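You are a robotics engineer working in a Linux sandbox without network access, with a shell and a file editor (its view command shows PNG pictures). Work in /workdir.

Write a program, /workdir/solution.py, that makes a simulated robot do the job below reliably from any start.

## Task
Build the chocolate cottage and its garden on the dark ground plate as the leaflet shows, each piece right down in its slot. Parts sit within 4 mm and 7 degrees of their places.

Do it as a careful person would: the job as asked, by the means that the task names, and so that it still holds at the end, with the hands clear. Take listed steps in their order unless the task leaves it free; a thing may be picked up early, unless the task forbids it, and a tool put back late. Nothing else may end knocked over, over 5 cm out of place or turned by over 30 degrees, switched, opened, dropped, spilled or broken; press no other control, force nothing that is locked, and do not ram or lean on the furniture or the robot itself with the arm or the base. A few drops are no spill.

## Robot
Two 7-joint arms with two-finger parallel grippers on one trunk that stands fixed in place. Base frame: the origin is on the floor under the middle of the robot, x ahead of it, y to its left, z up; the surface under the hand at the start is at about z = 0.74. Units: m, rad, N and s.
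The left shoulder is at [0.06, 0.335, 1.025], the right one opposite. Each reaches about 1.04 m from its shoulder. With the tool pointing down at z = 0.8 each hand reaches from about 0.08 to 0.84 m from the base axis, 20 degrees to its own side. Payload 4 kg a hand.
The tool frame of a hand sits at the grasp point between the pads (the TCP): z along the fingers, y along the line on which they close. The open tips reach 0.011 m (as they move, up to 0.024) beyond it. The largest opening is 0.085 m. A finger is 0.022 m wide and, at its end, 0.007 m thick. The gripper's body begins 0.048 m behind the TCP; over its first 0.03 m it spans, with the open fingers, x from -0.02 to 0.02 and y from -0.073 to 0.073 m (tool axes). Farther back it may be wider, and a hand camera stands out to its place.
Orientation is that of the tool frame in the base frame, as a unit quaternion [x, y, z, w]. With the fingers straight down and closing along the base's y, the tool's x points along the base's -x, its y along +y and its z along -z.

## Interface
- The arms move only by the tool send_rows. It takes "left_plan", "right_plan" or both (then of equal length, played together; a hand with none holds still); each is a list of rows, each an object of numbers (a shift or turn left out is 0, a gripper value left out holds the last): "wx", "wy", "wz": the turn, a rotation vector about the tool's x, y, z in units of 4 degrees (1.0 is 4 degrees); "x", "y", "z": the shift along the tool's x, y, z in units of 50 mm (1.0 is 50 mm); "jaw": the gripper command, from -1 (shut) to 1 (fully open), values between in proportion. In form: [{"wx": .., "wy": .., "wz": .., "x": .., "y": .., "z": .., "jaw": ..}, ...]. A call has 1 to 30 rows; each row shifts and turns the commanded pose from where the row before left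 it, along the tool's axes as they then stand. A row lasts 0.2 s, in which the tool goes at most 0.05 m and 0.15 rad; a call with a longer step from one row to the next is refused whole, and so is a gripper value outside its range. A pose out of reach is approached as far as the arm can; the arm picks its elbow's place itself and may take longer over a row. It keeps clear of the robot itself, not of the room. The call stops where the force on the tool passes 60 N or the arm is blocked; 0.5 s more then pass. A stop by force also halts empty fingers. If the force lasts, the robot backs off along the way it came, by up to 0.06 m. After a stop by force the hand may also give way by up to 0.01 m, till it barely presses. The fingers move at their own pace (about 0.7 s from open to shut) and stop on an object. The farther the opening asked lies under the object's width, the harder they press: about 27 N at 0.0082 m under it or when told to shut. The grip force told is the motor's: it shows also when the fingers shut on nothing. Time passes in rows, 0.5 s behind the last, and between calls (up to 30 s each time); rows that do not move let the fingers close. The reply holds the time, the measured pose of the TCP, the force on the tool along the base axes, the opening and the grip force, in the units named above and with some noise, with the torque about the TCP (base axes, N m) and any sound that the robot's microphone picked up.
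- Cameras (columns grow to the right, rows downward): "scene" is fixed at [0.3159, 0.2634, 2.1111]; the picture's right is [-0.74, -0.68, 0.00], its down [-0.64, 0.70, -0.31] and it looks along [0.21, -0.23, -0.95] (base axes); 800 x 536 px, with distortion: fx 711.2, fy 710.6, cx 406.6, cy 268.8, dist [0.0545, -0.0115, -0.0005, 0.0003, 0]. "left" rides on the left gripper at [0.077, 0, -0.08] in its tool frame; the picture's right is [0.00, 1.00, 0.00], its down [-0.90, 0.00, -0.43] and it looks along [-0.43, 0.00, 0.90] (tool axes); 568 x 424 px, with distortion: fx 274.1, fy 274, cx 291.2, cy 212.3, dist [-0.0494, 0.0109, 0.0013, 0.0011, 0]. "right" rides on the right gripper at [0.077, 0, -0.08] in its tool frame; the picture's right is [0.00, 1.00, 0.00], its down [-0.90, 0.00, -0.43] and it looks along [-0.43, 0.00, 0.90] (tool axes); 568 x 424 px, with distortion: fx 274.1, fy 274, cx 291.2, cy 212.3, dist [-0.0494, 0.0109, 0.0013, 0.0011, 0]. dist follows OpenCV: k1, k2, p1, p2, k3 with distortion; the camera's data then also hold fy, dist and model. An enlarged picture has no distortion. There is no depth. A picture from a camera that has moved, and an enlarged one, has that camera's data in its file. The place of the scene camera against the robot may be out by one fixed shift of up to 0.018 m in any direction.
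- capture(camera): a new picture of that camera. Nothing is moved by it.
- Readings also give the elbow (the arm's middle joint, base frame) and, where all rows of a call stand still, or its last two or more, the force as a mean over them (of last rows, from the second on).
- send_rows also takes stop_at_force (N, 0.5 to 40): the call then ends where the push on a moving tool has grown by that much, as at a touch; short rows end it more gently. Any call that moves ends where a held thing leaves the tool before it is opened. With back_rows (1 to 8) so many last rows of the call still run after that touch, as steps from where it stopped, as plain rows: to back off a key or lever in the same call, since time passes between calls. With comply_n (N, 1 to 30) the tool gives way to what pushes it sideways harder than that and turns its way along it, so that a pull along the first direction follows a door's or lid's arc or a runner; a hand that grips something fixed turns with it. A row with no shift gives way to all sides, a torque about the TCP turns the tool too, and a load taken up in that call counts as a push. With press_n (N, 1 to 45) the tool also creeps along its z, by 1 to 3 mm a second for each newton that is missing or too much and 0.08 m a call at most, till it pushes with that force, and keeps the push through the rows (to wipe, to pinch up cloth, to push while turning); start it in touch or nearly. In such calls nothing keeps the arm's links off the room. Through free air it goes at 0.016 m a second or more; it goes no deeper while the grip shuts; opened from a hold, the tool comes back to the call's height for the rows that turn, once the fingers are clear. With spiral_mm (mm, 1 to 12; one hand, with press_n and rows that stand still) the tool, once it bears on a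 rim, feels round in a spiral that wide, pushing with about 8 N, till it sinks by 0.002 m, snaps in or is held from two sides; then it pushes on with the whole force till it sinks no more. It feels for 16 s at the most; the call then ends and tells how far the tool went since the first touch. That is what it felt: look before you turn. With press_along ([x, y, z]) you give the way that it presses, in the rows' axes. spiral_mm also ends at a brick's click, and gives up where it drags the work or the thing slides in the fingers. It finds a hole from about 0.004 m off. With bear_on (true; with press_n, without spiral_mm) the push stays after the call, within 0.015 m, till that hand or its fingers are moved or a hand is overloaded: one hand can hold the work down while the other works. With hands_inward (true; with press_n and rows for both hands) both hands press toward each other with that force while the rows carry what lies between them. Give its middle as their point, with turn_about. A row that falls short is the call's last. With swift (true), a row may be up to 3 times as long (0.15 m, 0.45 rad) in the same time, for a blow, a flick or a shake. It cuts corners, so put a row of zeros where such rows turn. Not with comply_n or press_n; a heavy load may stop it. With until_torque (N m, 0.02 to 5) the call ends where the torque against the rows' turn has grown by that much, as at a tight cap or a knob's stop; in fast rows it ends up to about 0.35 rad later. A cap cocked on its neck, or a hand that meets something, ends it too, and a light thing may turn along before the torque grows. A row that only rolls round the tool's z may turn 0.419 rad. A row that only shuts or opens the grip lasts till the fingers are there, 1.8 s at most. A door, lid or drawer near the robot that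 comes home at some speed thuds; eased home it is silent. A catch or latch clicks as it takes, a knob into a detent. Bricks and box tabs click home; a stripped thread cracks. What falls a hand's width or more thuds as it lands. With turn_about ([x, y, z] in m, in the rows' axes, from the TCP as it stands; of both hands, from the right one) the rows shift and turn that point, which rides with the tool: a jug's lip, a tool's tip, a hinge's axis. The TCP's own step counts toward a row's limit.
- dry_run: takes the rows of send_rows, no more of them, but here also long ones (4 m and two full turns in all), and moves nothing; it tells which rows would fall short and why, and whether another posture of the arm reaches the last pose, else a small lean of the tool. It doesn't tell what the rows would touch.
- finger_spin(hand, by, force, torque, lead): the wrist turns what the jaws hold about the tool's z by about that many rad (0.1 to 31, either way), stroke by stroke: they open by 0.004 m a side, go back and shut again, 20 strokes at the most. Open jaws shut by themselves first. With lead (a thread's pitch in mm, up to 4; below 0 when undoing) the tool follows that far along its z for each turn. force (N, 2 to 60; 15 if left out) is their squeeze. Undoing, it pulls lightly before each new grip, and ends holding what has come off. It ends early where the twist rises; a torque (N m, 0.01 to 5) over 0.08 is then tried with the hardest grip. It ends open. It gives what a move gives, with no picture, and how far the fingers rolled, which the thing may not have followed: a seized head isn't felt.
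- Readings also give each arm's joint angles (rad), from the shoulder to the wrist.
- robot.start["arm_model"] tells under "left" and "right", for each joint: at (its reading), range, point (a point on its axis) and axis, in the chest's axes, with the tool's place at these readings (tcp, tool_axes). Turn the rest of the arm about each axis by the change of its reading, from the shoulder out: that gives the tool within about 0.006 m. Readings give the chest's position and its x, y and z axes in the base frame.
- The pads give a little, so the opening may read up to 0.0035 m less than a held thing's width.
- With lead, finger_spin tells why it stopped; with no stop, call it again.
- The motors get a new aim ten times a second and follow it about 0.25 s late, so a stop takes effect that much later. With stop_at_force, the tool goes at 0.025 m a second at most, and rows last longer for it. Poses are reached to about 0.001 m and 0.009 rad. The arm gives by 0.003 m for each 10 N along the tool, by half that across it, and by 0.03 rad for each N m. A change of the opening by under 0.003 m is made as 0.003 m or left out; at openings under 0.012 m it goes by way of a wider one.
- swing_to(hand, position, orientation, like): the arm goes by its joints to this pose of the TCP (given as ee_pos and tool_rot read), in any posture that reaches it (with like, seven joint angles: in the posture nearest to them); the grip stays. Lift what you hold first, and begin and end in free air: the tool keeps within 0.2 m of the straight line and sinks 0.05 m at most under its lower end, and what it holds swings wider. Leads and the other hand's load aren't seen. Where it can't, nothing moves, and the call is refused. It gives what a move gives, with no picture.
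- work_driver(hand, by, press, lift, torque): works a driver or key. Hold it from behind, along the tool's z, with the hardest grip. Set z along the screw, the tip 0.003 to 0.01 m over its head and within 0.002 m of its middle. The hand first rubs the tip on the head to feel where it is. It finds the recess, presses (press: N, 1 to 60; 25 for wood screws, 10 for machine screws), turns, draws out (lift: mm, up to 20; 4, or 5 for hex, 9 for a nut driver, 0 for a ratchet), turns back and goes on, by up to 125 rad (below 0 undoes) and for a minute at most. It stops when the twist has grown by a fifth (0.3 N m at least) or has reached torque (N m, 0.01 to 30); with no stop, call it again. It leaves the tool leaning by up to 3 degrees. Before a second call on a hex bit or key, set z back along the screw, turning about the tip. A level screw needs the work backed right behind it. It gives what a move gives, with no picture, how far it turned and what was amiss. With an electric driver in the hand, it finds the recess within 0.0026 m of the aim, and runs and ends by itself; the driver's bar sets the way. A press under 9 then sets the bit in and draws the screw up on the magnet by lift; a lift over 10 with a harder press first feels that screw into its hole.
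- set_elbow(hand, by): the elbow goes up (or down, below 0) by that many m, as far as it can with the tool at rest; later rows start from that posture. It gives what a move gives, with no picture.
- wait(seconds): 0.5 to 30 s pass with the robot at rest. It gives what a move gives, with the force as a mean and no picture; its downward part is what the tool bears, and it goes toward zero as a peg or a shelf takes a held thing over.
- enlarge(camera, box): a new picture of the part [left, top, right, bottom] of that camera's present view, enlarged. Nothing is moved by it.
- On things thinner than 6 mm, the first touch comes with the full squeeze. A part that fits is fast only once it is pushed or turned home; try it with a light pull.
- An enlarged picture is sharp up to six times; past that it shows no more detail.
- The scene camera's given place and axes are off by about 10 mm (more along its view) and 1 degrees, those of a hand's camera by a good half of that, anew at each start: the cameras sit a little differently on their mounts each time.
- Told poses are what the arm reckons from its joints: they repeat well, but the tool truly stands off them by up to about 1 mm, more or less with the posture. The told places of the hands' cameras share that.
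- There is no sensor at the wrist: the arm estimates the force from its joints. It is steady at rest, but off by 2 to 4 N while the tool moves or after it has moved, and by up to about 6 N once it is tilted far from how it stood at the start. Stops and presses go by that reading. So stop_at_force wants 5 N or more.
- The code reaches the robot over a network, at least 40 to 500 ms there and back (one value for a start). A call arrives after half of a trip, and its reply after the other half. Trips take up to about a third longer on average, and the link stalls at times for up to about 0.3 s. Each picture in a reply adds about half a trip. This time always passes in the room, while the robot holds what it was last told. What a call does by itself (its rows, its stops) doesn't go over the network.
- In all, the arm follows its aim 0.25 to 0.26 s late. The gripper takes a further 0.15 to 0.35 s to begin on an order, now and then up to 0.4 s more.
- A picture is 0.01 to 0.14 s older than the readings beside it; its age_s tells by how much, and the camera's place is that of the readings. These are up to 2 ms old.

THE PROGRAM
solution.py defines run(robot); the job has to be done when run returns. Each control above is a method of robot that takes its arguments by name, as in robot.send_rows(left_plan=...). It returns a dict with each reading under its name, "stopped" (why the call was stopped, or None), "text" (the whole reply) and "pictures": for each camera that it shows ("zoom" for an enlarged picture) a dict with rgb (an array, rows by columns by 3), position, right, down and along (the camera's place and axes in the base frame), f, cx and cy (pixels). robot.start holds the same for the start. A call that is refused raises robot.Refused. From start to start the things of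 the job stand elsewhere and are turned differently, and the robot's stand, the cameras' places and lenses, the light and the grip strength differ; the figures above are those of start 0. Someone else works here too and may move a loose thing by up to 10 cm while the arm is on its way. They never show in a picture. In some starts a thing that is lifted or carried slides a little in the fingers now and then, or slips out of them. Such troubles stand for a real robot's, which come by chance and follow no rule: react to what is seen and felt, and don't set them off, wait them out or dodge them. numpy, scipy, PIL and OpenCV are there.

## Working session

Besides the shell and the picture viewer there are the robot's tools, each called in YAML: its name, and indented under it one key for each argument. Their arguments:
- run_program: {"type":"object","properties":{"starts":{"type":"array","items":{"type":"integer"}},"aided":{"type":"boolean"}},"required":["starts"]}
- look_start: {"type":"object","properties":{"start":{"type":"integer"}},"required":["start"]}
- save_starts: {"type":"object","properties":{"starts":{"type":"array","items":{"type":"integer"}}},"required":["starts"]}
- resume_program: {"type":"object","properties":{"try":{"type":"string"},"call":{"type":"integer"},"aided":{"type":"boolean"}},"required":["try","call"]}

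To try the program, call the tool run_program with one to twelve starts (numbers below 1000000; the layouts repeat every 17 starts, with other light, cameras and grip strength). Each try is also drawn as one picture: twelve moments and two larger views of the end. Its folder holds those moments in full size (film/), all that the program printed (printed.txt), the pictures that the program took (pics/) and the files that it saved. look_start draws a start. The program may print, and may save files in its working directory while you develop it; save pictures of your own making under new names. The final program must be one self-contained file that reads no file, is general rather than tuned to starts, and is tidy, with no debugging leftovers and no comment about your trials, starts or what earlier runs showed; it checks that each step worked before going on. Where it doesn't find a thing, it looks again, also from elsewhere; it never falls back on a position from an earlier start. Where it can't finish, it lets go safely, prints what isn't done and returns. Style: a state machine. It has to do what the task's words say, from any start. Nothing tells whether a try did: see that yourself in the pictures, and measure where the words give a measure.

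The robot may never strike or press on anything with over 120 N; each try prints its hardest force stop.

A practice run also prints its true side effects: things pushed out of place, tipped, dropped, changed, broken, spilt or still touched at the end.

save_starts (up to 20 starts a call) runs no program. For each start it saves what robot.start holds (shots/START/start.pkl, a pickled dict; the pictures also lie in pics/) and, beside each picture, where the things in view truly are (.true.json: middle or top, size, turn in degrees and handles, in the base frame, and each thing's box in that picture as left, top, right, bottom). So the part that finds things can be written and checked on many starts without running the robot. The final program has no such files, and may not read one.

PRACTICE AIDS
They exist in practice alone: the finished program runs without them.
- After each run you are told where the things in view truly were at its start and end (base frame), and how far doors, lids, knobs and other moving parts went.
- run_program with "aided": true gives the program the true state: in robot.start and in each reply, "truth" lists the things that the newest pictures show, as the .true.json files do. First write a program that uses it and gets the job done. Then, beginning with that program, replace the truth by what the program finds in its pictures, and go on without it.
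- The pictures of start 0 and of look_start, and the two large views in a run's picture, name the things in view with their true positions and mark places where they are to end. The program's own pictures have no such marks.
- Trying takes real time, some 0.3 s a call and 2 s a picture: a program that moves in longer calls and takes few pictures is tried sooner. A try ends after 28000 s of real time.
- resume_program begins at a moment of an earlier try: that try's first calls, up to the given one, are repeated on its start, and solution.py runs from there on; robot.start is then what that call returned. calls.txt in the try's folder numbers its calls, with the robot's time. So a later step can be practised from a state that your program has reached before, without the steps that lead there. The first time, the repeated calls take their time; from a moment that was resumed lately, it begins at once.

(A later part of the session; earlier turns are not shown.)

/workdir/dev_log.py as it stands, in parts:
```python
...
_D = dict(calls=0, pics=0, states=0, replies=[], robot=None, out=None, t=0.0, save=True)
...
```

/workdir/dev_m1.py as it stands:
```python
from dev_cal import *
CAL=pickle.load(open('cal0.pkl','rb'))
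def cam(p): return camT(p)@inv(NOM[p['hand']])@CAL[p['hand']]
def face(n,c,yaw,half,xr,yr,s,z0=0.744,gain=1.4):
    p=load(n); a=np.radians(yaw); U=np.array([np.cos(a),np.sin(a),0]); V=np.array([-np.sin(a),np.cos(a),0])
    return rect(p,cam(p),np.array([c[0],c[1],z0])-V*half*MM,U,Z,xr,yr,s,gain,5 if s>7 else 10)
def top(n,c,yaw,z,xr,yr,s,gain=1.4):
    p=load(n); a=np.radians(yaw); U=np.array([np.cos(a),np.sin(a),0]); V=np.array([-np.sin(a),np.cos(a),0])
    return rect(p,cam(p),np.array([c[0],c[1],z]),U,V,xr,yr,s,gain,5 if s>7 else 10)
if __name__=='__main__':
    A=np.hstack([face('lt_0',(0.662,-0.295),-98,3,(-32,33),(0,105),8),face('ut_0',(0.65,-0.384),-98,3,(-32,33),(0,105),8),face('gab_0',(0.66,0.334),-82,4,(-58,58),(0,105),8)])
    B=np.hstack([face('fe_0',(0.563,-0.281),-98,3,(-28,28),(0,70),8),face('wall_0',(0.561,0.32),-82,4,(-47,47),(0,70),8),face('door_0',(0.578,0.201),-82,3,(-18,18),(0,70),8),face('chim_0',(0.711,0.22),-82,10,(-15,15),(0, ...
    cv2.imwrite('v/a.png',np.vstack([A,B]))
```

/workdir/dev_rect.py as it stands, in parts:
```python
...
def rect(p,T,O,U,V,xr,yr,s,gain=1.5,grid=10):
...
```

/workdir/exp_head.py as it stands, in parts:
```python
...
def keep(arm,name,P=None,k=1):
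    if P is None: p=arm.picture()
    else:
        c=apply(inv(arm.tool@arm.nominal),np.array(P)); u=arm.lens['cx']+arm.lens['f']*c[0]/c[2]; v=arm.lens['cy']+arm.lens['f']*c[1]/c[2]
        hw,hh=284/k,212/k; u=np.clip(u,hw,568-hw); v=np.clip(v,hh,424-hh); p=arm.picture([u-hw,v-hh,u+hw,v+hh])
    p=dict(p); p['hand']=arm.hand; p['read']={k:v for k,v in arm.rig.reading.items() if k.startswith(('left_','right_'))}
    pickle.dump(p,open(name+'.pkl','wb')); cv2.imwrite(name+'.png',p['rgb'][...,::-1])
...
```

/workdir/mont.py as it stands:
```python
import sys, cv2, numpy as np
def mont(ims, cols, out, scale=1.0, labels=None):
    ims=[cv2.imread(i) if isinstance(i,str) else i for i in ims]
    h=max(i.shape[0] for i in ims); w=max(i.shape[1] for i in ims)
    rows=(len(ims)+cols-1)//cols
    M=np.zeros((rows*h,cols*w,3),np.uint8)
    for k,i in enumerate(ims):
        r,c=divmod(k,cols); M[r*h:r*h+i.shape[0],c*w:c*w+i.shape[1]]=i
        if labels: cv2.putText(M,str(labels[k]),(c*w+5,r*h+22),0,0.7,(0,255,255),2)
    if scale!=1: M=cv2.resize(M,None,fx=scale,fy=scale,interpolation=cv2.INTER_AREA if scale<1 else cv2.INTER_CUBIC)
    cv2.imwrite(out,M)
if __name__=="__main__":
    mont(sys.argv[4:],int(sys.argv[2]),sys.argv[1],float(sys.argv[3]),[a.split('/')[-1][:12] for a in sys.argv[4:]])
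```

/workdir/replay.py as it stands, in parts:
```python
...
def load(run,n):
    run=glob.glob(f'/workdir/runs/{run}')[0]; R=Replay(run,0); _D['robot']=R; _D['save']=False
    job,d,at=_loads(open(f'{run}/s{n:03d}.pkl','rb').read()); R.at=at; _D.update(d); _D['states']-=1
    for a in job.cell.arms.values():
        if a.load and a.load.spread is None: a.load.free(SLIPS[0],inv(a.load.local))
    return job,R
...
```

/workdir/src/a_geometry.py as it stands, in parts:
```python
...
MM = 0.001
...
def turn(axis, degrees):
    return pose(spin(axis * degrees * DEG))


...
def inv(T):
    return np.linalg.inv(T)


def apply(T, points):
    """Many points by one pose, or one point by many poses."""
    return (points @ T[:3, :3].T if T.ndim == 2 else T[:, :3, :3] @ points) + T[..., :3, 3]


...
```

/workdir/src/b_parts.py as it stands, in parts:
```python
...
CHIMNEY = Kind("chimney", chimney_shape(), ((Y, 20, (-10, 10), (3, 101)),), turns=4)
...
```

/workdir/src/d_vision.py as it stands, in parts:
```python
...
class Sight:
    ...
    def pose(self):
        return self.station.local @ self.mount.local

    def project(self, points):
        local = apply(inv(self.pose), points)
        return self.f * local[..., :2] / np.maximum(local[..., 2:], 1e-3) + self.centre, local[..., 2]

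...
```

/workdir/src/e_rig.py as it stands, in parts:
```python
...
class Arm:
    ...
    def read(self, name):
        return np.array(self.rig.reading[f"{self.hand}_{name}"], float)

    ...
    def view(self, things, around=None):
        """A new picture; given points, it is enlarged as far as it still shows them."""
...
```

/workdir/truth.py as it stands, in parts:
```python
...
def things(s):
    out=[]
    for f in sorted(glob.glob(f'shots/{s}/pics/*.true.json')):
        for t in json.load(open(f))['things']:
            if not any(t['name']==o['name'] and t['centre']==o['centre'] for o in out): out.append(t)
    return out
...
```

```bash
cd /workdir; cat src/i_job.py dev_log.py
```

```text
# ---------------------------------------------------------------- the job

GATE = 2.5 * MM                 # a piece is lined up this far over a gap that it has to enter
IN_LINE, HOME = 0.6 * MM, 1.2 * MM
NUDGES = np.array([(0, 0), (0, 0), (0, 0), (0, 1), (0, -1), (1, 0), (-1, 0), (1, 1), (-1, -1), (1, -1), (-1, 1)]) * 0.8 * MM
SETBACKS_A_STEP = 6


class State(Enum):
    SURVEY = auto()
    CHOOSE = auto()
    LOCATE = auto()
    PICK = auto()
    HAND_OVER = auto()
    CARRY = auto()
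    ALIGN = auto()
    INSERT = auto()
    RELEASE = auto()
    CHECK = auto()
    INSPECT = auto()
    RECOVER = auto()
    GIVE_UP = auto()
    DONE = auto()


class Job:
    """The state machine: each state is the method of its name, and gives the next state."""

    def __init__(self, robot):
        self.cell = Cell(robot)
        self.steps, self.placed = leaflet_steps(), {}
        self.state, self.setbacks = State.SURVEY, 0
        self.plan, self.narrows, self.pecks = None, [], 0

    def run(self):
        while self.state is not State.DONE:
            try:
                self.state = getattr(self, self.state.name.lower())()
            except Setback as setback:
                print(f"Setback in {self.state.name}: {setback}")
                self.setbacks += 1
                self.state = State.RECOVER if self.setbacks <= SETBACKS_A_STEP else State.GIVE_UP

    @property
    def todo(self):
        return [step for step in self.steps if step not in self.placed]

    @property
    def step(self):
        return self.todo[0]

    @property
    def seat(self):
        """Where the piece of this step is let go."""
        return raised(self.cell.plate.pose @ self.step.seat, self.step.let_go * MM)

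    # ------------------------------------------------------------ finding and choosing

    def survey(self):
        cell = self.cell
        if cell.doubt == MOUNT_DOUBT:
            cell.search([cell.plate])
            cell.calibrate()
        cell.search(list(cell.missing))
        return State.CHOOSE

    def choose(self):
        cell = self.cell
        if cell.missing:
            return State.SURVEY
        if not self.todo:
            return State.INSPECT
        held = [arm.load for arm in cell.arms.values() if arm.load]
        spare = [thing for thing in cell.things if thing.kind is self.step.kind and thing not in self.placed.values()]
        astray = [thing for thing in spare if thing in cell.fallen]
        plans = []
        for piece in held or astray or sorted(spare, key=lambda thing: thing.middle[0]):
            plans += [plan for plan in [cell.plan(piece, self.seat)] if plan]
            if plans and plans[-1].cost < 2:
                break
        if not plans:
            raise Setback(f"no grip takes the {self.step.name} to its place")
        self.plan = min(plans, key=lambda plan: plan.cost)
        return State.LOCATE if self.plan.pick else State.HAND_OVER if self.plan.meeting else State.CARRY

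    def locate(self):
        """Looks at the piece from right above its grip."""
        cell, piece, arm, way = self.cell, self.plan.piece, self.plan.picker, self.plan.pick
        tool, root = way.tool(piece.kind, piece.pose), piece.chain[0]
        hover = raised(tool @ shift(-0.045 * Z), way.rise)
        if arm.model.spare_reach(hover) < 0.012:
            hover = raised(tool @ shift(-way.back * Z), way.rise)
        arm.set_jaws(FULL_OPENING)
        if not cell.router(arm).arms_are_apart(way.posture, [tool, raised(tool, way.rise), hover]):
            cell.park(cell.other(arm))
        cell.travel(arm, hover, way.posture)
        view = cell.look(arm, halo(piece.shape, piece.pose, 0.02 if root is piece else 0.05))
        if cell.register([view], root, 4) < SURE:
            cell.lose(root)
            raise Setback(f"the {root.kind.name} is not where it was")
        if root is not piece and agreement([view], [piece])[0] < 0.5:
            cell.lose(piece, fallen=True)
            raise Setback(f"the {piece.kind.name} is not where it was")
        distance, angle = gap(tool, way.tool(piece.kind, piece.pose))
        return State.PICK if distance < 8 * MM and angle < 6 * DEG else State.CHOOSE

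    # ------------------------------------------------------------ taking

    def pick(self):
        piece, arm, way = self.plan.piece, self.plan.picker, self.plan.pick
        tool = way.tool(piece.kind, piece.pose)
        off = tool @ shift(-way.back * Z)
        arm.set_jaws(way.width + 2 * PICK_GAP)
        arm.go(raised(off, way.rise))
        arm.go(raised(off, 0.012 * (not way.back)), tool, pace=4 * MM, stop_at_force=10)
        arm.settle(tool)
        arm.grip(piece, way)
        arm.go(raised(arm.tool, 0.014), pace=5 * MM)
        arm.go(raised(tool, way.rise))
        return State.HAND_OVER if self.plan.meeting else State.CARRY

    def hand_over(self):
        cell, plan = self.cell, self.plan
        piece, giver, taker, way, meet = plan.piece, plan.picker, plan.placer, plan.place, plan.meeting
        taker.set_jaws(FULL_OPENING)
        cell.travel(giver, meet.part @ inv(piece.local), meet.postures[giver.hand][-1])
        if not cell.reach(taker, meet.part @ way.grip @ shift(-PASS_BACK * Z), meet.postures[taker.hand][0], 3 * MM):
            raise Setback("the hands find no way to meet")
        views = [cell.look(arm, halo(piece.shape, piece.pose, 0.02)) for arm in (giver, taker)]
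        self.find_in_hand(views, [view.station for view in views], [])
        tool = taker.told(piece.pose @ way.grip)
        if not hands_fit(piece.kind, {giver.hand: inv(piece.local), taker.hand: way.grip},
                         {giver.hand: giver.width, taker.hand: way.width}, least=MM):
            return State.CHOOSE
        taker.set_jaws(way.width + 2 * PICK_GAP)
        taker.go(tool @ shift(-0.045 * Z))
        taker.go(tool, pace=4 * MM, stop_at_force=10)
        taker.settle(tool)
        taker.grip(piece, way)
        giver.let_go(PICK_GAP)
        giver.go(giver.tool @ shift(-PASS_BACK * Z), pace=0.015)
        plan.picker, plan.pick, plan.meeting = taker, None, None
        return State.CARRY

    def find_in_hand(self, views, frames, others):
        """Finds the held piece's pose in the hand, together with the frames that place the other things."""
        piece, verdicts = self.plan.piece, []
        before = piece.change
        for slid, spread in enumerate(SLIPS):
            piece.change = before
            fit(views, [piece.allow(spread)], [piece], searches=1 + slid, rounds=2)
            share, count = agreement(views, [piece])
            verdicts.append((share * min(count / 20, 1) - 0.07 * slid, slid, piece.change))
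            if max(verdicts)[0] > 0.93 - 0.07 * (slid + 1):
                break
        share, slid, piece.change = max(verdicts)
        if share < 0.4:
            piece.change = before
            raise Setback(f"the {piece.kind.name} is not seen in the hand")
        if slid:
            piece.free(SLIPS[0], inv(piece.local))
        fit(views, frames + [piece.allow(SLIPS[0])], others + [piece], searches=0)

    # ------------------------------------------------------------ placing

    def carry(self):
        cell, piece, arm, way = self.cell, self.plan.piece, self.plan.placer, self.plan.place
        part = piece.kind.nearest(self.seat, way.part)
        tool = part @ inv(piece.local)
        cell.travel(arm, raised(tool, way.rise), way.posture)
        self.narrows, self.pecks = [height * MM for height in self.step.narrows], 0
        cell.other(arm).set_jaws(FULL_OPENING)
        path = [tool, raised(tool, way.rise / 2), raised(tool @ shift(-way.back * Z), way.rise)]
        cell.watch(arm, raised(part, self.narrows[-1] + GATE), path)
        self.measure(wide=True)
        actual = piece.kind.nearest(self.seat, piece.pose) @ inv(piece.local)
        room = clearance(hand_at(way.width + 2 * RELEASE_GAP).skin, actual, cell.things, 2 * MM)[0]
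        fits = room > -0.5 * MM and arm.model.spare_reach(actual) > 0.004 and gap(actual, tool)[0] < 0.025
        return State.ALIGN if fits else State.CHOOSE

    def measure(self, wide=False):
        """Finds the plate and the held piece with both cameras."""
        cell, piece, arm = self.cell, self.plan.piece, self.plan.placer
        around = np.vstack([halo(piece.shape, piece.pose, 0.015), halo(piece.shape, self.seat, 0.04)])
        views = [cell.look(each, around) for each in (arm, cell.other(arm))]
        if cell.register(views, cell.plate, 4 if wide else 1.5) < SURE - 0.1:
            cell.lose(cell.plate)
            raise Setback("the plate is not where it was")
        self.find_in_hand(views, [cell.plate] + [view.station for view in views], cell.family(cell.plate))

    def offset(self):
        """The seat that the held piece is meant for, its height over it, and how far its lower edge strays from it."""
        piece = self.plan.piece
        seat = piece.kind.nearest(self.cell.plate.pose @ self.step.seat, piece.pose)
        if piece.kind.turns == ROUND:
            seat = pose(aimed(Z, piece.pose[:3, 0]), seat[:3, 3])
        seat = shift(np.r_[NUDGES[self.pecks], 0] @ self.cell.plate.pose[:3, :3].T) @ seat
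        errors = piece.corners - apply(seat, piece.shape.corners)
        heights = apply(seat, piece.shape.corners)[:, 2] - seat[2, 3]
        stray = np.linalg.norm(errors[:, :2], axis=1) / (1 + np.maximum(heights - self.narrows[0], 0) / 0.03)
        return seat, errors[:, 2].mean(), stray.max()

    def align(self):
        """Lines the piece up over the next gap."""
        piece, arm, gate = self.plan.piece, self.plan.placer, self.narrows[0] + GATE
        for attempt in range(6):
            seat, height, stray = self.offset()
            if abs(height - gate) < 1.5 * MM and stray < (IN_LINE + 0.15 * MM * attempt) * self.step.leeway:
                return State.INSERT
            level = blend(piece.pose, raised(seat, height), 1 if stray > 2 * MM else 0.7)
            target = arm.told(raised(level, gate - height) @ inv(piece.local))
            if height > gate + 6 * MM:
                arm.go(raised(target, height - gate), pace=5 * MM)
                arm.go(target, pace=4 * MM, stop_at_force=10)
                arm.settle(target)
            else:
                arm.go(*[raised(arm.tool, gate - height)] * bool(height < gate - MM), target, pace=3 * MM)
            self.measure()
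        raise Setback(f"the {self.step.name} does not come in line")

    def insert(self):
        """Lowers the piece through the gap; where it stands on the rim, it is lined up anew."""
        arm, narrow = self.plan.placer, self.narrows[0]
        goal = self.narrows[1] + GATE if len(self.narrows) > 1 else self.step.let_go * MM
        for force in (7, 12):
            drop = self.offset()[1] - (goal or -1.5 * MM)
            arm.follow(line(arm.tool, raised(arm.tool, -drop), 2 * MM), stop_at_force=force)
            self.measure()
            height = self.offset()[1]
            if height < goal + HOME:
                self.narrows, self.pecks = self.narrows[1:], 0
                return State.ALIGN if self.narrows else State.RELEASE
            if narrow - 2.5 * MM < height < narrow + MM:
                break
        self.pecks += 1
        if self.pecks == len(NUDGES):
            raise Setback(f"the {self.step.name} does not go in")
        return State.ALIGN

    def release(self):
        piece, arm, way = self.plan.piece, self.plan.placer, self.plan.place
        piece.put(raised(piece.pose, -self.step.let_go * MM), self.cell.plate)
        arm.let_go(RELEASE_GAP)
        off = arm.tool @ shift(-way.back * Z)
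        arm.go(*[off] * bool(way.back), raised(off, 0.03), pace=6 * MM)
        arm.go(raised(off, way.rise))
        return State.CHECK

    def check(self):
        cell, piece, arm, step = self.cell, self.plan.piece, self.plan.placer, self.step
        arm.set_jaws(FULL_OPENING)
        views = [cell.look(each, halo(piece.shape, piece.pose, 0.04)) for each in (arm, cell.other(arm))]
        cell.register(views, cell.plate, 2, without=piece)
        self.placed[step] = piece
        self.verify(views, step)
        print(f"The {step.name} is in its place.")
        cell.fallen.discard(piece)
        self.setbacks = 0
        return State.CHOOSE

    def verify(self, views, step):
        """Finds a placed piece anew; if it is off its seat, its step is to be done again."""
        cell, piece = self.cell, self.placed[step]
        before = piece.pose
        for spread in ((1.5, 1.5, 1, 2, 2, 1.5), (5, 5, 4, 8, 8, 6)):
            piece.put(before, cell.plate)
            fit(views, [piece.loosen(spread)], [piece], searches=2)
            if agreement(views, [piece])[0] > SURE - 0.1:
                break
        else:
            cell.lose(self.placed.pop(step), fallen=True)
            raise Setback(f"the {step.name} is not on the plate")
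        seat = piece.kind.nearest(cell.plate.pose @ step.seat, piece.pose)
        error, angle = piece.middle - apply(seat, piece.shape.middle), gap(seat, piece.pose)[1]
        if np.linalg.norm(error) > 3 * MM or error[2] > 2 * MM or angle > 5 * DEG:
            cell.fallen.add(self.placed.pop(step))
            raise Setback(f"the {step.name} is {np.linalg.norm(error) / MM:.1f} mm and {angle / DEG:.1f} degrees off")

    # ------------------------------------------------------------ ending

    def inspect(self):
        for arm in self.cell.arms.values():
            self.cell.park(arm)
        print("The cottage and its garden are built.")
        return State.DONE

    def recover(self):
        """Notes what was lost, and takes the hands up from the table."""
        cell = self.cell
        for arm in cell.arms.values():
            if arm.load and not arm.holds_something:
                cell.lose(arm.load, fallen=True)
                arm.load = None
            lack = cell.floor - 0.03 - apply(arm.tool, arm.outline)[:, 2].min()
            if lack > 0:
                arm.go(raised(arm.tool, lack), pace=0.01)
        return State.CHOOSE

    def give_up(self):
        print("Not done: " + ", ".join(step.name for step in self.todo))
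        return State.DONE


def run(robot):
    Job(robot).run()
# ---- development trailer: logs, state pickles
import pickle, time, io, base64, traceback, os
np.set_printoptions(precision=2, suppress=True, linewidth=200)
_KINDS = {k.name: k for k in list(globals().values()) if isinstance(k, Kind)}
_SHAPES = {**{k.name: k.shape for k in _KINDS.values()}, "table": TABLE}
_STEPS = leaflet_steps()
_D = dict(calls=0, pics=0, states=0, replies=[], robot=None, out=None, t=0.0, save=True)
STOP_AT, RESUME = None, None


def log(*a):
    line_ = " ".join(str(v) for v in a)
    if _D["out"]:
        _D["out"].write(line_ + "\n"); _D["out"].flush()
    else:
        print(line_)


class _Pk(pickle.Pickler):
    def persistent_id(self, o):
        if isinstance(o, Kind): return ("kind", o.name)
        if isinstance(o, Step): return ("step", o.name)
        if isinstance(o, State): return ("state", o.name)
        if isinstance(o, Shape): return ("shape", [n for n, s in _SHAPES.items() if s is o][0])
        if isinstance(o, type) and o.__name__ in globals() and globals()[o.__name__] is o and o.__module__ == Job.__module__: return ("class", o.__name__)
        if o is _D["robot"]: return ("robot", 0)
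        if isinstance(o, np.ndarray) and o.ndim == 3 and o.size > 100000: return ("none", 0)


class _Un(pickle.Unpickler):
    def persistent_load(self, p):
        k, n = p
        return dict(kind=lambda: _KINDS[n], shape=lambda: _SHAPES[n], robot=lambda: _D["robot"], none=lambda: None, state=lambda: State[n],
                    step=lambda: [s for s in _STEPS if s.name == n][0], **{"class": lambda: globals()[n]})[k]()


def _dumps(o):
    f = io.BytesIO(); _Pk(f).dump(o); return f.getvalue()


def _loads(b):
    return _Un(io.BytesIO(b)).load()


_call = Rig.call
def _logged_call(self, control, **a):
    try:
        r = _call(self, control, **a)
    except Refusal as e:
        log("   REFUSED", str(e)[:230]); _D["replies"].append((control, str(e))); raise
    _D["calls"] += 1
    slim = {k: v for k, v in r.items() if k != "pictures"}
    slim["pictures"] = {c: {**{k: v for k, v in p.items() if k != "rgb"}, "index": _D["pics"]} for c, p in r.get("pictures", {}).items()}
    _D["pics"] += len(slim["pictures"]); _D["replies"].append((control, slim)); _D["t"] = r.get("time_s", _D["t"])
    if "truth" in r and r["truth"]: _D["truth"] = r["truth"]
    if control in ("send_rows", "swing_to"):
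        h = a.get("hand") or ("left" if "left_plan" in a else "right"); rows = a.get(h + "_plan", [])
        snd = [l for l in r["text"].splitlines() if "sound" in l.lower() or "heard" in l.lower()]
        log(f"   {_D['calls']} {control[:5]} {h[0]} n{len(rows)}", "jaw" if rows and "jaw" in rows[0] else "", np.array(r[h + "_ee_pos"]) * 1000, "F", np.round(r[h + "_force"]), "open", round(r[h + "_opening"] * 1000, 1),
            r[h + "_gripper_force"], "t", round(_D["t"]), ("STOP " + str(r["stopped"])[:150]) if r["stopped"] else "", *snd,
            ("dq %.2f" % np.abs(np.array(r[h + "_joint angles"]) - a["like"]).max()) if "like" in a else "")
    return r
Rig.call = _logged_call

_agreement = agreement
def agreement(views, traced):
    r = _agreement(views, traced)
    log(f"      agree {traced[0].kind.name} {r[0]:.2f} n{r[1]} pic{_D['pics']}", *[np.round(v.station.change / np.repeat([MM, DEG], 3), 1) for v in views if len(traced) > 1 or not traced[0].kind.pinches])
    if "hook" in _D: _D["hook"](views, traced, r)
    return r

_measure = Job.measure
def _logged_measure(self, wide=False):
    _measure(self, wide)
    seat, h, stray = self.offset(); p = self.plan.piece; u = np.repeat([MM, DEG], 3)
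    log(f"    MEASURE h {h / MM:.1f} stray {stray / MM:.2f} off", untwist(inv(seat) @ p.pose) / u, "inhand", untwist(p.local @ self.plan.place.grip) / u, "plate", untwist(self.cell.plate.pose)[[0, 1, 5]] / u[[0, 1, 5]])
Job.measure = _logged_measure


def _pose_text(t):
    T = t.pose
    return f"{t.kind.name} {np.round(t.middle * 1000, 1)} yaw {np.degrees(np.arctan2(T[1, 0], T[0, 0])):.1f} tilt {np.degrees(np.arccos(np.clip(T[2, 2], -1, 1))):.1f}"


def _wrap(state):
    name = state.name.lower(); method = getattr(Job, name)
    def wrapped(self):
        _D["states"] += 1; n = _D["states"]; t0 = time.process_time()
        if _D["save"]:
            open(f"s{n:03d}.pkl", "wb").write(_dumps((self, {k: _D[k] for k in ("calls", "pics", "states")}, len(_D["replies"]))))
        log(f"== {n} {state.name} [{self.step.name if self.todo else ''}] call {_D['calls']} t {_D['t']:.0f} cpu {t0:.0f}")
        if STOP_AT and STOP_AT(self): return State.DONE
        try:
            nxt = method(self)
        except Setback as e:
            log("  SETBACK", e); raise
        finally:
            if _D["save"]: pickle.dump(_D["replies"], open("replies.pkl", "wb"))
        if state is State.SURVEY:
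            for t in self.cell.things:
                if t.parent is None: log("   ", _pose_text(t))
            log("    level", self.cell.level, *[untwist(inv(a.nominal) @ a.mount.local) / np.repeat([MM, DEG], 3) for a in self.cell.arms.values()])
        if state is State.CHOOSE and nxt in (State.LOCATE, State.CARRY, State.HAND_OVER):
            p = self.plan; d = lambda w: "-" if w is None else "w%.0f tilt %.0f back %.0f rise %.0f" % (w.width / MM, np.degrees(np.arccos(-(w.part @ w.grip)[2, 2])), w.back / MM, w.rise / MM)
            log(f"    PLAN {p.cost:.1f} {p.picker.hand} {d(p.pick)} -> {p.placer.hand} {d(p.place)} cpu {time.process_time() - t0:.1f}")
        if state in (State.LOCATE, State.CHECK):
            p = self.plan.piece; log("    AT", _pose_text(p))
            if state is State.CHECK:
                st = [s for s, q in self.placed.items() if q is p][0]
                log("    SEAT", st.name, untwist(inv(p.kind.nearest(self.cell.plate.pose @ st.seat, p.pose)) @ p.pose) / np.repeat([MM, DEG], 3))
            for t in _D.get("truth", []):
                if np.linalg.norm(np.array(t["centre"]) - p.middle) < 0.012: log("    TRUE", t["name"], np.array(t["centre"]) * 1000, t["yaw"], t["tilt"])
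        return nxt
    setattr(Job, name, wrapped)
for _s in State:
    if _s is not State.DONE: _wrap(_s)


def run(robot):
    _D["robot"], _D["out"] = robot, open("log.txt", "w")
    if RESUME:
        job, d, _ = _loads(base64.b64decode(RESUME)); _D.update(calls=d["calls"], states=d["states"] - 1)
        if "left_ee_pos" in robot.start: job.cell.rig.reading = robot.start
    else:
        job = Job(robot); job.steps = _STEPS
    try:
        job.run()
    except Exception:
        log(traceback.format_exc()); print(traceback.format_exc()[-900:])
    print("END t", _D["t"], "calls", _D["calls"], "pics", _D["pics"], "cpu", round(time.process_time()))
```

```bash
cd /workdir; cat replay.py crop.py sm.py build.py /tmp/stop.py /tmp/t6.py dev_plan.py truth.py; ls runs runs/012_start0 | head -80
```

```text
"""replay.py RUN STATE [count]: re-runs states offline on the recorded replies; overlays go to v/o*.png"""
import sys,glob,pickle,os
sys.path.insert(0,'/workdir')
exec(''.join(open(f).read() for f in sorted(glob.glob('/workdir/src/*.py')))+open('/workdir/dev_log.py').read())
from mont import mont
def overlay(view,traced,gain=1.5):
    im=np.clip(view.rgb*gain,0,255).astype(np.uint8)[...,::-1].copy()
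    tr=Trace(view,traced)
    if len(tr.points):
        s,o=tr.scan(5); ok=(s*(np.abs(o)<(1.2+0.35*tr.per_mm)[:,None])).max(1)>np.where(tr.plain,0.3,0.15)
        for p,k,m in zip(tr.pixels,ok,tr.plain): cv2.circle(im,tuple(np.rint(p*8).astype(int)),8,((0,255,0) if k else (0,0,255)) if m else (255,200,0),-1,cv2.LINE_AA,3)
    return im
class Replay:
    class Refused(Exception): pass
    def __init__(self,run,at):
        self.replies=pickle.load(open(run+'/replies.pkl','rb')); self.at=at
        self.files=[f for f in sorted(glob.glob(run+'/pics/*.png'),key=lambda f:int(os.path.basename(f).split('_')[0])) if not os.path.basename(f).startswith('000')]
    def picture(self,p):
        p=dict(p); p['rgb']=cv2.imread(self.files[p['index']])[...,::-1].copy(); return p
    def __getattr__(self,control):
        def f(**a):
            pic=control in('capture','enlarge')
            while (self.replies[self.at][0] in('capture','enlarge'))!=pic:
                if not pic: return self.last()
                self.at+=1
            c,r=self.replies[self.at]; self.at+=1
            if isinstance(r,str): raise self.Refused(r)
            r=dict(r); ps=[self.picture(p) for p in r['pictures'].values()]
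            r['pictures']={n:p for p in ps for n in('zoom','left','right')} if False else ({('zoom' if control=='enlarge' else a['camera']):ps[0]} if ps else {})
            return r
        return f
    def last(self):
        return [r for c,r in self.replies[:self.at] if not isinstance(r,str) and 'left_ee_pos' in r][-1]
def load(run,n):
    run=glob.glob(f'/workdir/runs/{run}')[0]; R=Replay(run,0); _D['robot']=R; _D['save']=False
    job,d,at=_loads(open(f'{run}/s{n:03d}.pkl','rb').read()); R.at=at; _D.update(d); _D['states']-=1
    for a in job.cell.arms.values():
        if a.load and a.load.spread is None: a.load.free(SLIPS[0],inv(a.load.local))
    return job,R
IMS=[]
def hook(views,traced,r):
    for v in views: IMS.append((overlay(v,traced),f'{traced[0].kind.name[:12]} {r[0]:.2f}'))
if __name__=='__main__':
    job,R=load(sys.argv[1],int(sys.argv[2])); _D['hook']=hook
    try:
        for _ in range(int(sys.argv[3]) if len(sys.argv)>3 else 1): job.state=getattr(job,job.state.name.lower())()
    except (Setback,IndexError) as e: print('ENDED',repr(e))
    for f in glob.glob('/workdir/v/o*.png'): os.remove(f)
    for k in range(0,len(IMS),4): mont([i for i,_ in IMS[k:k+4]],2,f'/workdir/v/o{k//4}.png',1,[l for _,l in IMS[k:k+4]])
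    print(len(IMS),'overlays')
"""crop.py RUN STATE: big crops round the piece in each fitted view of that state, plain and with the model"""
import sys; A=sys.argv[1:]; sys.argv=['x']
exec(open('/workdir/replay.py').read().split("if __name__")[0])
job,R=load(A[0],int(A[1])); out=[]; seen=set()
def hk(views,traced,r):
    if len(traced)>1 or not traced[0].kind.pinches: return
    for v in views:
        if id(v) in seen and len(A)<4: continue
        seen.add(id(v)); keep.append(v)
        p=v.project(traced[0].corners)[0]; c=(p.min(0)+p.max(0))/2; h=max(np.ptp(p,axis=0).max()/2*1.15,30); k=190/h
        M=np.array([[k,0,190-k*c[0]],[0,k,190-k*c[1]]]); im=cv2.warpAffine(v.rgb,M,(380,380),flags=cv2.INTER_CUBIC)
        im=(255*np.clip(im/230,0,1)**0.6).astype(np.uint8)[...,::-1].copy(); o=im.copy(); tr=Trace(v,traced)
        if len(tr.points):
            s,of=tr.scan(5); ok=(s*(np.abs(of)<(1.2+0.35*tr.per_mm)[:,None])).max(1)>np.where(tr.plain,0.3,0.15)
            for q,g,m in zip(tr.pixels,ok,tr.plain): cv2.circle(o,tuple(np.rint((M@np.r_[q,1])*8).astype(int)),10,((0,255,0) if g else (0,0,255)) if m else ((255,200,0) if g else (255,0,255)),-1,cv2.LINE_AA,3)
        out.extend([im,o])
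keep=[]; _D['hook']=hk
try:
    for _ in range(int(A[2]) if len(A)>2 else 1): job.state=getattr(job,job.state.name.lower())()
except (Setback,IndexError) as e: print('ENDED',repr(e))
mont(out[:12],4,'/workdir/v/m.png')
"""sm.py RUN [from_state] [to_state]: compact log summary"""
import sys,re,glob
for run in sorted(glob.glob(f'/workdir/runs/{sys.argv[1]}')):
    a=int(sys.argv[2]) if len(sys.argv)>2 else 0; b=int(sys.argv[3]) if len(sys.argv)>3 else 9999
    print('#',run.split('/')[-1]); n=0; cur=''; ag=[]
    def flush():
        global cur
        if cur: print(cur)
        cur=''
    for l in open(run+'/log.txt'):
        l=l.rstrip(); m=re.match(r'== (\d+) (\w+) \[(.*)\] call (\d+) t (\d+)',l)
        if m: n=int(m[1])
        if not a<=n<=b: continue
        if m:
            if m[2]=='CHOOSE': flush(); cur=f'{n} {m[3]} t{m[5]}:'
            elif m[2] in('ALIGN','INSERT'): cur+=' '+m[2][0]
            elif m[2] in('RECOVER','SURVEY','INSPECT','GIVE_UP'): cur+=f' {n}{m[2]}'
        elif 'PLAN' in l: cur+=' '+re.sub(r'ight|eft|tilt |back |rise |cpu ','',l.strip()[5:])+' |'
        elif 'MEASURE' in l: m=re.search(r'h (\S+) stray (\S+)',l); cur+=f' {float(m[1]):.0f}/{float(m[2]):.1f}'
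        elif 'SEAT' in l: cur+=' SEAT'+re.sub(r'\s+',' ',l[l.index('['):])
        elif 'SETBACK' in l or 'REFUSED' in l: cur+=f' !!{n} '+l.strip()[:110]
        elif 'STOP' in l: cur+='*'
        elif 'Error' in l: cur+=' '+l
    flush()
"""build.py [extra files...]: concatenates src/*.py (+ dev trailers) into solution.py"""
import sys,glob
text=''.join(open(f).read() for f in sorted(glob.glob('/workdir/src/*.py')))
for f in sys.argv[1:]: text+='\n\n'+open(f).read()
open('/workdir/solution.py','w').write(text); print(len(text.splitlines()),'lines')
STOP_AT = lambda job: job.setbacks>1
import sys; A=sys.argv[1:]; sys.argv=['x']
exec(open('/workdir/replay.py').read().split("if __name__")[0])
job,R=load(A[0],int(A[1])); p=job.plan.piece; p.free(SLIPS[0],inv(p.local))
try:
    for _ in range(int(A[2])): job.state=getattr(job,job.state.name.lower())()
except (Setback,IndexError) as e: print('ENDED',repr(e))
import glob,pickle,time,sys
exec(''.join(open(f).read() for f in sorted(glob.glob('/workdir/src/[abcef]_*.py'))))
from truth import things as truth
np.set_printoptions(precision=2,suppress=True,linewidth=160)
# hat / pot places read off the top-down mosaics (pixel in tile)
HP={0:((157,134),(106,136)),1:((149,149),(113,146)),2:((144,111),(116,75)),3:((148,140),(175,146)),4:((162,141),(155,95)),5:((190,121),(127,112)),6:((177,86),(126,139)),7:((140,149),(136,70)),8:((167,130),(141,88)),9:((155,129),(132,129)),10:((141,118),(152,78)),11:((174,130),(143,116)),12:((162,103),(124,73)),13:((190,117),(153,113)),14:((171,115),(164,82)),15:((178,129),(144,94)),16:((190,108),(129,71))}
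def layout(s):
    T=truth(s); g=lambda n:[t for t in T if t['name']==n]; P=lambda t:shift([t['centre'][0],t['centre'][1],0.74])@turn(Z,t['yaw'])
    plate=Thing(PLATE.shape,P(g('chocolate ground plate')[0]),kind=PLATE); out=[plate]
    gab=min(g('chocolate gable'),key=lambda t:t['centre'][0]) if len(g('chocolate gable'))==2 else None
    hr=P(gab)@standing(55,-25,0) if gab else P(g('chocolate chimney')[0])@standing(-65,-60,0)
    lt=g('lower tree half'); gr=P(lt[0])@standing(40,-50,0) if lt else P(g('upper tree half')[0])@standing(-50,-50,0)
    for k,M in ((HOUSE_RACK,hr),(GARDEN_RACK,gr)):
        r=Thing(k.shape,M,kind=k); out.append(r)
        out+=[Thing(c.shape,standing(x,y,RACK_FLOOR),r,c) for c,x,y in RACKS[k]]
    out+=[Thing(ROOF.shape,P(t),kind=ROOF) for t in g('chocolate roof')]
    w=g('wafer roll'); w=P(w[0]) if w else shift([0.7,-0.5,0.74])@turn(Z,-90)
    out.append(Thing(WAFER.shape,w@standing(0,0,5.5)@turn(X,90),kind=WAFER))
    for k,(u,v) in zip((HAT,POT),HP[s%17]): out.append(Thing(k.shape,shift([1.15-v*0.0025,0.6-u*0.0025,0.74]),kind=k))
    return out
def start(s): return pickle.load(open(f'/workdir/shots/{s}/start.pkl','rb'))
if __name__=='__main__':
    for k in (GABLE,WALL,DOOR,CHIMNEY,ROOF,FENCE,LOWER_TREE,UPPER_TREE,STALK,POT,HAT,WAFER):
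        t=time.time(); print(k.name,len(grips_of(k).costs),round(time.time()-t,1),end='; ')
    print(len(hand_at(0.02).skin))
    table=Thing(Shape([box((400,1300),(-800,800),(-40,0),'table')]),shift(Z*0.74))
    for s in map(int,sys.argv[1:]):
        class Rb: start=start(s)
        rig=Rig(Rb); arms={h:Arm(rig,h) for h in HANDS}; W=layout(s); plate=W[0]; done={}
        for st in leaflet_steps():
            t=time.time()
            piece=min([x for x in W if x.kind is st.kind and x not in done.values()],key=lambda x:x.middle[0]); G=grips_of(st.kind)
            seat=raised(plate.pose@st.seat,st.let_go*MM); env=[x for x in W if x is not piece]+[table]
            def rise(T):
                top=max(x.corners[:,2].max() for x in env[:-1]+[plate] if np.linalg.norm((x.middle-T[:3,3])[:2])<0.13 or x is plate)
                return max(0.04,top+0.02-apply(T,st.kind.shape.corners)[:,2].min())
            V={h:(Visit(arms[h],st.kind,G,piece.pose,env,PICK_GAP,max(0.08,rise(piece.pose))),Visit(arms[h],st.kind,G,seat,env,RELEASE_GAP,rise(seat))) for h in HANDS}
            t1=time.time()-t
            (c,g),h=min(((cheapest_grip(G.costs,V[h]),h) for h in HANDS),key=lambda e:e[0][0])
            def d(v,g):
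                w=v.way(g); T=w.part@w.grip; return 'tilt %2.0f camz %4.1f spare %3.0f back %2.0f room %.1f'%(np.degrees(np.arccos(-T[2,2])),T[2,0],1000*v.model.spare_reach(raised(T,w.rise)),w.back*1000,1000*clearance(hand_at(G.widths[g]+2*v.gap).skin,T,env,.01)[0])
            if g is not None: txt=f'{h[0]} {c:.1f} w{G.widths[g]*1000:.0f} g{G.costs[g]:.1f} tip {apply(G.tools[g],Z*tip_reach(G.widths[g]))*1000} | {d(V[h][0],g)} | {d(V[h][1],g)}'
            else: txt='NO DIRECT'
            if c>5:
                (c2,p),h=min(((cheapest_pass(st.kind,arms,h,G,G.costs,[V[h][0]],V[OTHER[h]][1],env),h) for h in HANDS),key=lambda e:e[0][0])
                txt+=f'\n      PASS {h[0]} {c2:.1f} '+(f'w{G.widths[p.give]*1000:.0f} {G.widths[p.take]*1000:.0f} {d(V[h][0],p.give)} | {d(V[OTHER[h]][1],p.take)} {p.part[:3,3]}' if p else 'NONE')
            print(s,f'{st.name:16s}{t1:.1f}/{time.time()-t:.1f}s',txt)
            piece.put(raised(seat,-st.let_go*MM),plate); done[st.name]=piece
import json,glob,numpy as np
def things(s):
    out=[]
    for f in sorted(glob.glob(f'shots/{s}/pics/*.true.json')):
        for t in json.load(open(f))['things']:
            if not any(t['name']==o['name'] and t['centre']==o['centre'] for o in out): out.append(t)
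    return out
if __name__=='__main__':
    import pickle
    for s in range(17):
        T=things(s); st=pickle.load(open(f'shots/{s}/start.pkl','rb'))
        def g(n): return ' '.join('(%.3f %.3f %4.0f)'%(t['centre'][0],t['centre'][1],t['yaw']) for t in T if t['name']==n)
        print(s,'z',T[0]['foot_top_z'],'plate',g('chocolate ground plate'),'gab',g('chocolate gable'),'lt',g('lower tree half'),'roof',g('chocolate roof'),'waf',g('wafer roll'),'hat',g('toadstool hat'),'top',g('chimney top'),st['chest position'],st['left_ee_pos'],st['right_ee_pos'])
    S={}
    for s in range(17):
        for t in things(s): S.setdefault(t['name'],set()).add((tuple(t['size']),t['tilt']))
    print(S)
runs:
002_start0
003_start0
004_start0
005_start0
006_start0
007_start0
007_start17
008_start0
008_start17
008_start34
009_start0
009_start1
009_start3
010_start0
010_start1
010_start3
011_start0
011_start1
011_start3
012_start0
012_start1
012_start3

runs/012_start0:
calls.txt
film
film.png
log.txt
pics
printed.txt
replies.pkl
s001.pkl
s002.pkl
s003.pkl
s004.pkl
s005.pkl
s006.pkl
s007.pkl
s008.pkl
s009.pkl
s010.pkl
s011.pkl
s012.pkl
s013.pkl
s014.pkl
s015.pkl
s016.pkl
s017.pkl
s018.pkl
s019.pkl
s020.pkl
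s021.pkl
s022.pkl
s023.pkl
s024.pkl
s025.pkl
s026.pkl
s027.pkl
s028.pkl
s029.pkl
s030.pkl
s031.pkl
s032.pkl
s033.pkl
s034.pkl
s035.pkl
s036.pkl
s037.pkl
s038.pkl
s039.pkl
s040.pkl
s041.pkl
s042.pkl
s043.pkl
s044.pkl
s045.pkl
s046.pkl
s047.pkl
s048.pkl
```

```bash
cd /workdir; python3 crop.py 012_start0 43 2>&1 | tail -20
```

```text
      agree chimney 0.51 n51 pic75
      agree chimney 0.47 n62 pic75
      agree chimney 0.48 n62 pic75
    MEASURE h 13.2 stray 1.53 off [ 0.46  1.43 13.18  0.36  0.33 -0.09] inhand [ 1.36 -0.09  1.21 -0.01  0.54  0.01] plate [721.69 -71.5  -95.33]
   221 send_ l n1  [ 736.5 -151.5  954.9] F [ 0. -0. -2.] open 19.5 20.6 t 428  
      agree ground plate 0.92 n285 pic77 [-0.3 -0.6 -0.5  0.  -0.1  0. ] [ 0.2 -0.  -0.4  0.   0.1  0. ]
      agree chimney 0.78 n100 pic77
      agree chimney 0.78 n100 pic77
      agree chimney 0.78 n101 pic77
    MEASURE h 115.4 stray 1.44 off [  1.41   0.19 115.38   0.27  -0.16  -0.07] inhand [ 1.77 -0.26  2.03  0.08  0.03  0.04] plate [721.52 -71.66 -95.34]
   224 send_ l n1  [ 737.3 -149.6  967.9] F [-1.  0. -1.] open 19.5 20.9 t 432  
   225 send_ l n30  [ 737.2 -149.8  865.8] F [-1. -0. -0.] open 19.5 20.9 t 438  
   226 send_ l n3  [ 736.4 -150.3  864. ] F [-0. -1. -1.] open 19.5 20.4 t 438  
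   227 send_ l n3  [ 737.6 -149.4  864.5] F [ 0. -1. -1.] open 19.5 20.8 t 439  
      agree ground plate 0.93 n359 pic79 [-0.2 -0.5 -0.7  0.  -0.  -0. ] [ 0.2  0.  -0.5  0.   0.   0. ]
      agree chimney 0.39 n62 pic79
      agree chimney 0.42 n55 pic79
      agree chimney 0.43 n53 pic79
  SETBACK the chimney is not seen in the hand
ENDED Setback('the chimney is not seen in the hand')
```

View /workdir/v/m.png

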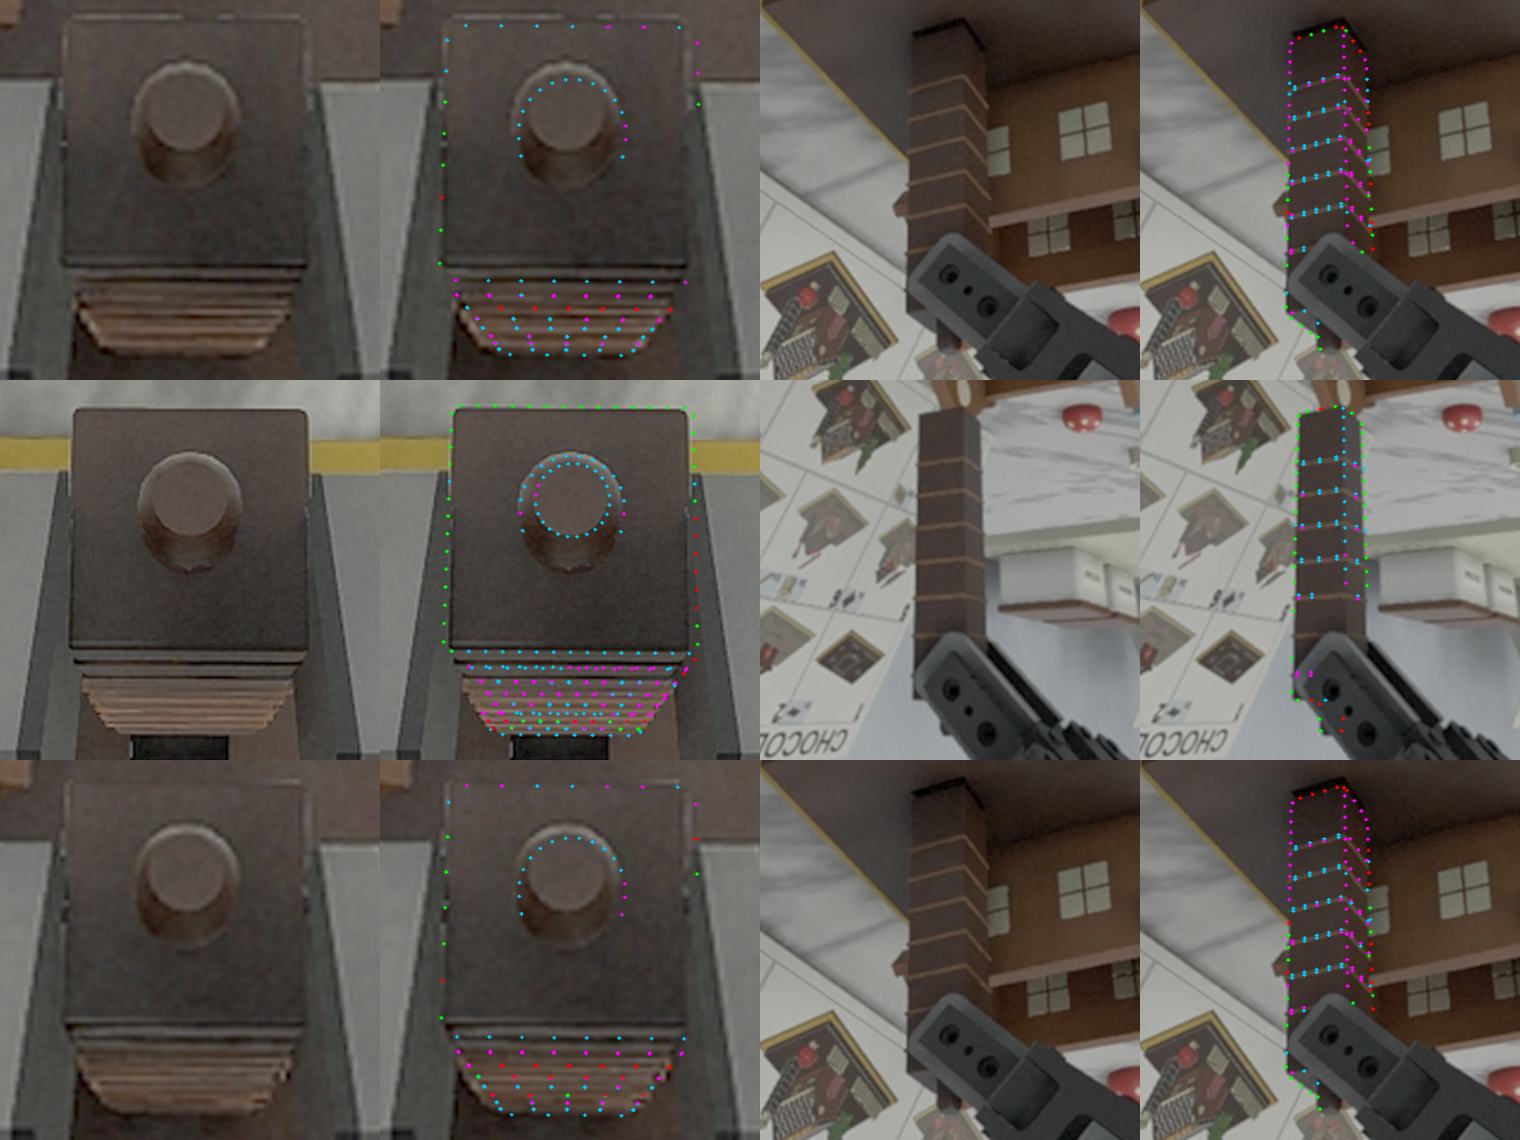

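```bash
cd /workdir; python3 - <<'E'
from truth import things
S={}
for s in range(17):
    for t in things(s): S.setdefault(t['name'],set()).add((tuple(t['size']),round(t['centre'][2],4)))
for k,v in S.items(): print(k,sorted(v)[:3])
E
grep -h "jaw" runs/012_start0/log.txt | awk '{print $(NF-3),$(NF-2)}' | tr '\n' ';'; cat runs/012_start0/printed.txt | tail -30; cat dev_m4.py | head -60
```

```text
chocolate ground plate [((0.264, 0.204, 0.017), 0.748)]
chocolate gable [((0.107, 0.008, 0.096), 0.792)]
chocolate side wall [((0.082, 0.008, 0.063), 0.775)]
pink chocolate door [((0.026, 0.006, 0.052), 0.77)]
chocolate chimney [((0.02, 0.02, 0.111), 0.799)]
toadstool stalk [((0.014, 0.014, 0.033), 0.76)]
lower tree half [((0.054, 0.006, 0.087), 0.787)]
upper tree half [((0.054, 0.006, 0.101), 0.794)]
chocolate fence [((0.046, 0.006, 0.037), 0.762)]
chocolate roof [((0.058, 0.116, 0.018), 0.749)]
wafer roll [((0.011, 0.011, 0.11), 0.745)]
20.0 0.1;8.0 26.8;19.5 0.1;7.5 26.6;20.0 0.0;85.3 0.1;14.7 0.1;85.3 0.0;20.0 0.0;8.0 26.0;14.7 0.0;85.3 0.1;19.5 0.0;8.0 26.5;14.7 0.1;85.3 0.0;20.5 0.0;8.0 26.4;14.7 0.1;85.3 0.1;32.0 0.1;19.5 20.8;The back gable is in its place.
The front gable is in its place.
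The right wall is in its place.
The left wall is in its place.
Setback in ALIGN: the chimney is not seen in the hand
Setback in ALIGN: the chimney is not seen in the hand
END t 439.4 calls 230 pics 79 cpu 40
from dev_m1 import *
D='runs/006_start0/'
ps=[load(n,D) for n in ('ru0z','ru2z')]
r=ps[0]['read']; tool=pose(Rotation.from_quat(r['right_tool_rot']).as_matrix(),r['right_ee_pos'])
DOWN=pose(np.diag([-1.,1,-1]))
g=standing(0,0,11.5)@turn(X,20)@turn(Z,-90)@DOWN@shift([0,0,-0.0195])
L=Link(tool@inv(g)).free([2,2,2,1,1,1]); 
sh=Shape([box((-28.5, 26), (-57.5, 57.5), (10, 17), "dark"), box((26, 29), (-58, 58), (10, 17.5), "cream")]+[box((x - 2.5, x + 2.5), (-40, 40), (0, 10), "dark", exact=False) for x in (-11, 11)])
it=Item(sh,[L]); vs=[View(p,[Link(camT(p)@inv(NOM['left'])@CAL['left'])],[it]) for p in ps]
fit(vs,[L]); print(mmdeg(L.change),agreement(vs,it))
T=L.pose; ims=[]
for p,v in zip(ps,vs):
    for z in (10,0):
        ims.append(rect(p,v.pose,apply(T,np.array([0,0,z/1000])),T[:3,0],T[:3,1],(-35,35),(-65,65),6,2.2,5))
mont(ims,4,'v/a.png')
```

```bash
cd /workdir; cat > rect.py <<'E'
"""helpers: rectified faces with a mm grid"""
def rectv(view,T,origin,u,v,ur,vr,k=6,gamma=0.6,grid=5):
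    us=np.arange(ur[0],ur[1],1/k); vs=np.arange(vr[1],vr[0],-1/k)
    P=(np.array(origin)[None,None]+us[None,:,None]*u+vs[:,None,None]*v)*MM
    px=view.project(apply(T,P.reshape(-1,3)))[0].reshape(len(vs),len(us),2).astype(np.float32)
    im=cv2.remap(view.rgb,px[...,0],px[...,1],cv2.INTER_CUBIC); im=(255*np.clip(im/230,0,1)**gamma).astype(np.uint8)[...,::-1].copy()
    for a in range(int(np.ceil(ur[0]/grid))*grid,ur[1],grid):
        for b in range(int(np.ceil(vr[0]/grid))*grid,vr[1],grid):
            cv2.circle(im,(int((a-ur[0])*k),int((vr[1]-b)*k)),1,(0,255,255) if a%10==0 and b%10==0 else (255,255,0),-1)
    for b in range(int(np.ceil(vr[0]/10))*10,vr[1],10): cv2.putText(im,str(b),(0,int((vr[1]-b)*k)+3),0,0.35,(0,0,255))
    return im
E
cat > /tmp/t7.py <<'E'
import sys; A=sys.argv[1:]; sys.argv=['x']
exec(open('/workdir/replay.py').read().split("if __name__")[0]); exec(open('/workdir/rect.py').read())
out=[]
for run,n,c in (('012_start0',41,2),('012_start0',43,1),('012_start1',37,3)):
    job,R=load(run,n); keep=[]
    def hk(views,traced,r):
        if len(traced)==1 and traced[0].kind is CHIMNEY:
            for v in views:
                if v in keep: continue
                keep.append(v); T=traced[0].pose; e=apply(inv(T),v.pose[:3,3])
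                if e[2]>0.1 and np.hypot(e[0],e[1])<0.04: continue
                k=np.argmax([e[0],e[1],-e[0],-e[1]]); T=T@turn(Z,90*k)
                out.append(rectv(v,T,(10,0,0),Y,Z,(-18,18),(-8,118),7))
    _D['hook']=hk
    try:
        for _ in range(c): job.state=getattr(job,job.state.name.lower())()
    except (Setback,IndexError) as e: print('ENDED',repr(e))
mont(out[:7],7,'/workdir/v/m.png')
E
grep "==" runs/012_start0/log.txt | sed -n 38,48p;  grep "==" runs/012_start1/log.txt | tail -12; python3 /tmp/t7.py | grep -c agree
```

```text
== 38 CHECK [left wall] call 195 t 381 cpu 32
== 39 CHOOSE [chimney] call 198 t 382 cpu 33
== 40 LOCATE [chimney] call 198 t 382 cpu 36
== 41 PICK [chimney] call 200 t 390 cpu 36
== 42 CARRY [chimney] call 206 t 401 cpu 36
== 43 ALIGN [chimney] call 214 t 414 cpu 37
== 44 RECOVER [chimney] call 220 t 424 cpu 38
== 45 CHOOSE [chimney] call 221 t 428 cpu 38
== 46 CARRY [chimney] call 221 t 428 cpu 38
== 47 ALIGN [chimney] call 224 t 429 cpu 39
== 48 RECOVER [chimney] call 230 t 439 cpu 40
== 35 INSERT [left wall] call 177 t 365 cpu 30
== 36 RELEASE [left wall] call 180 t 368 cpu 31
== 37 CHECK [left wall] call 183 t 374 cpu 31
== 38 CHOOSE [chimney] call 186 t 376 cpu 32
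== 39 LOCATE [chimney] call 186 t 376 cpu 37
== 40 PICK [chimney] call 188 t 386 cpu 37
== 41 CARRY [chimney] call 195 t 399 cpu 37
== 42 ALIGN [chimney] call 200 t 408 cpu 38
== 43 RECOVER [chimney] call 209 t 420 cpu 39
== 44 CHOOSE [chimney] call 210 t 424 cpu 39
== 45 CARRY [chimney] call 210 t 424 cpu 39
== 46 RECOVER [chimney] call 213 t 425 cpu 40
18
```

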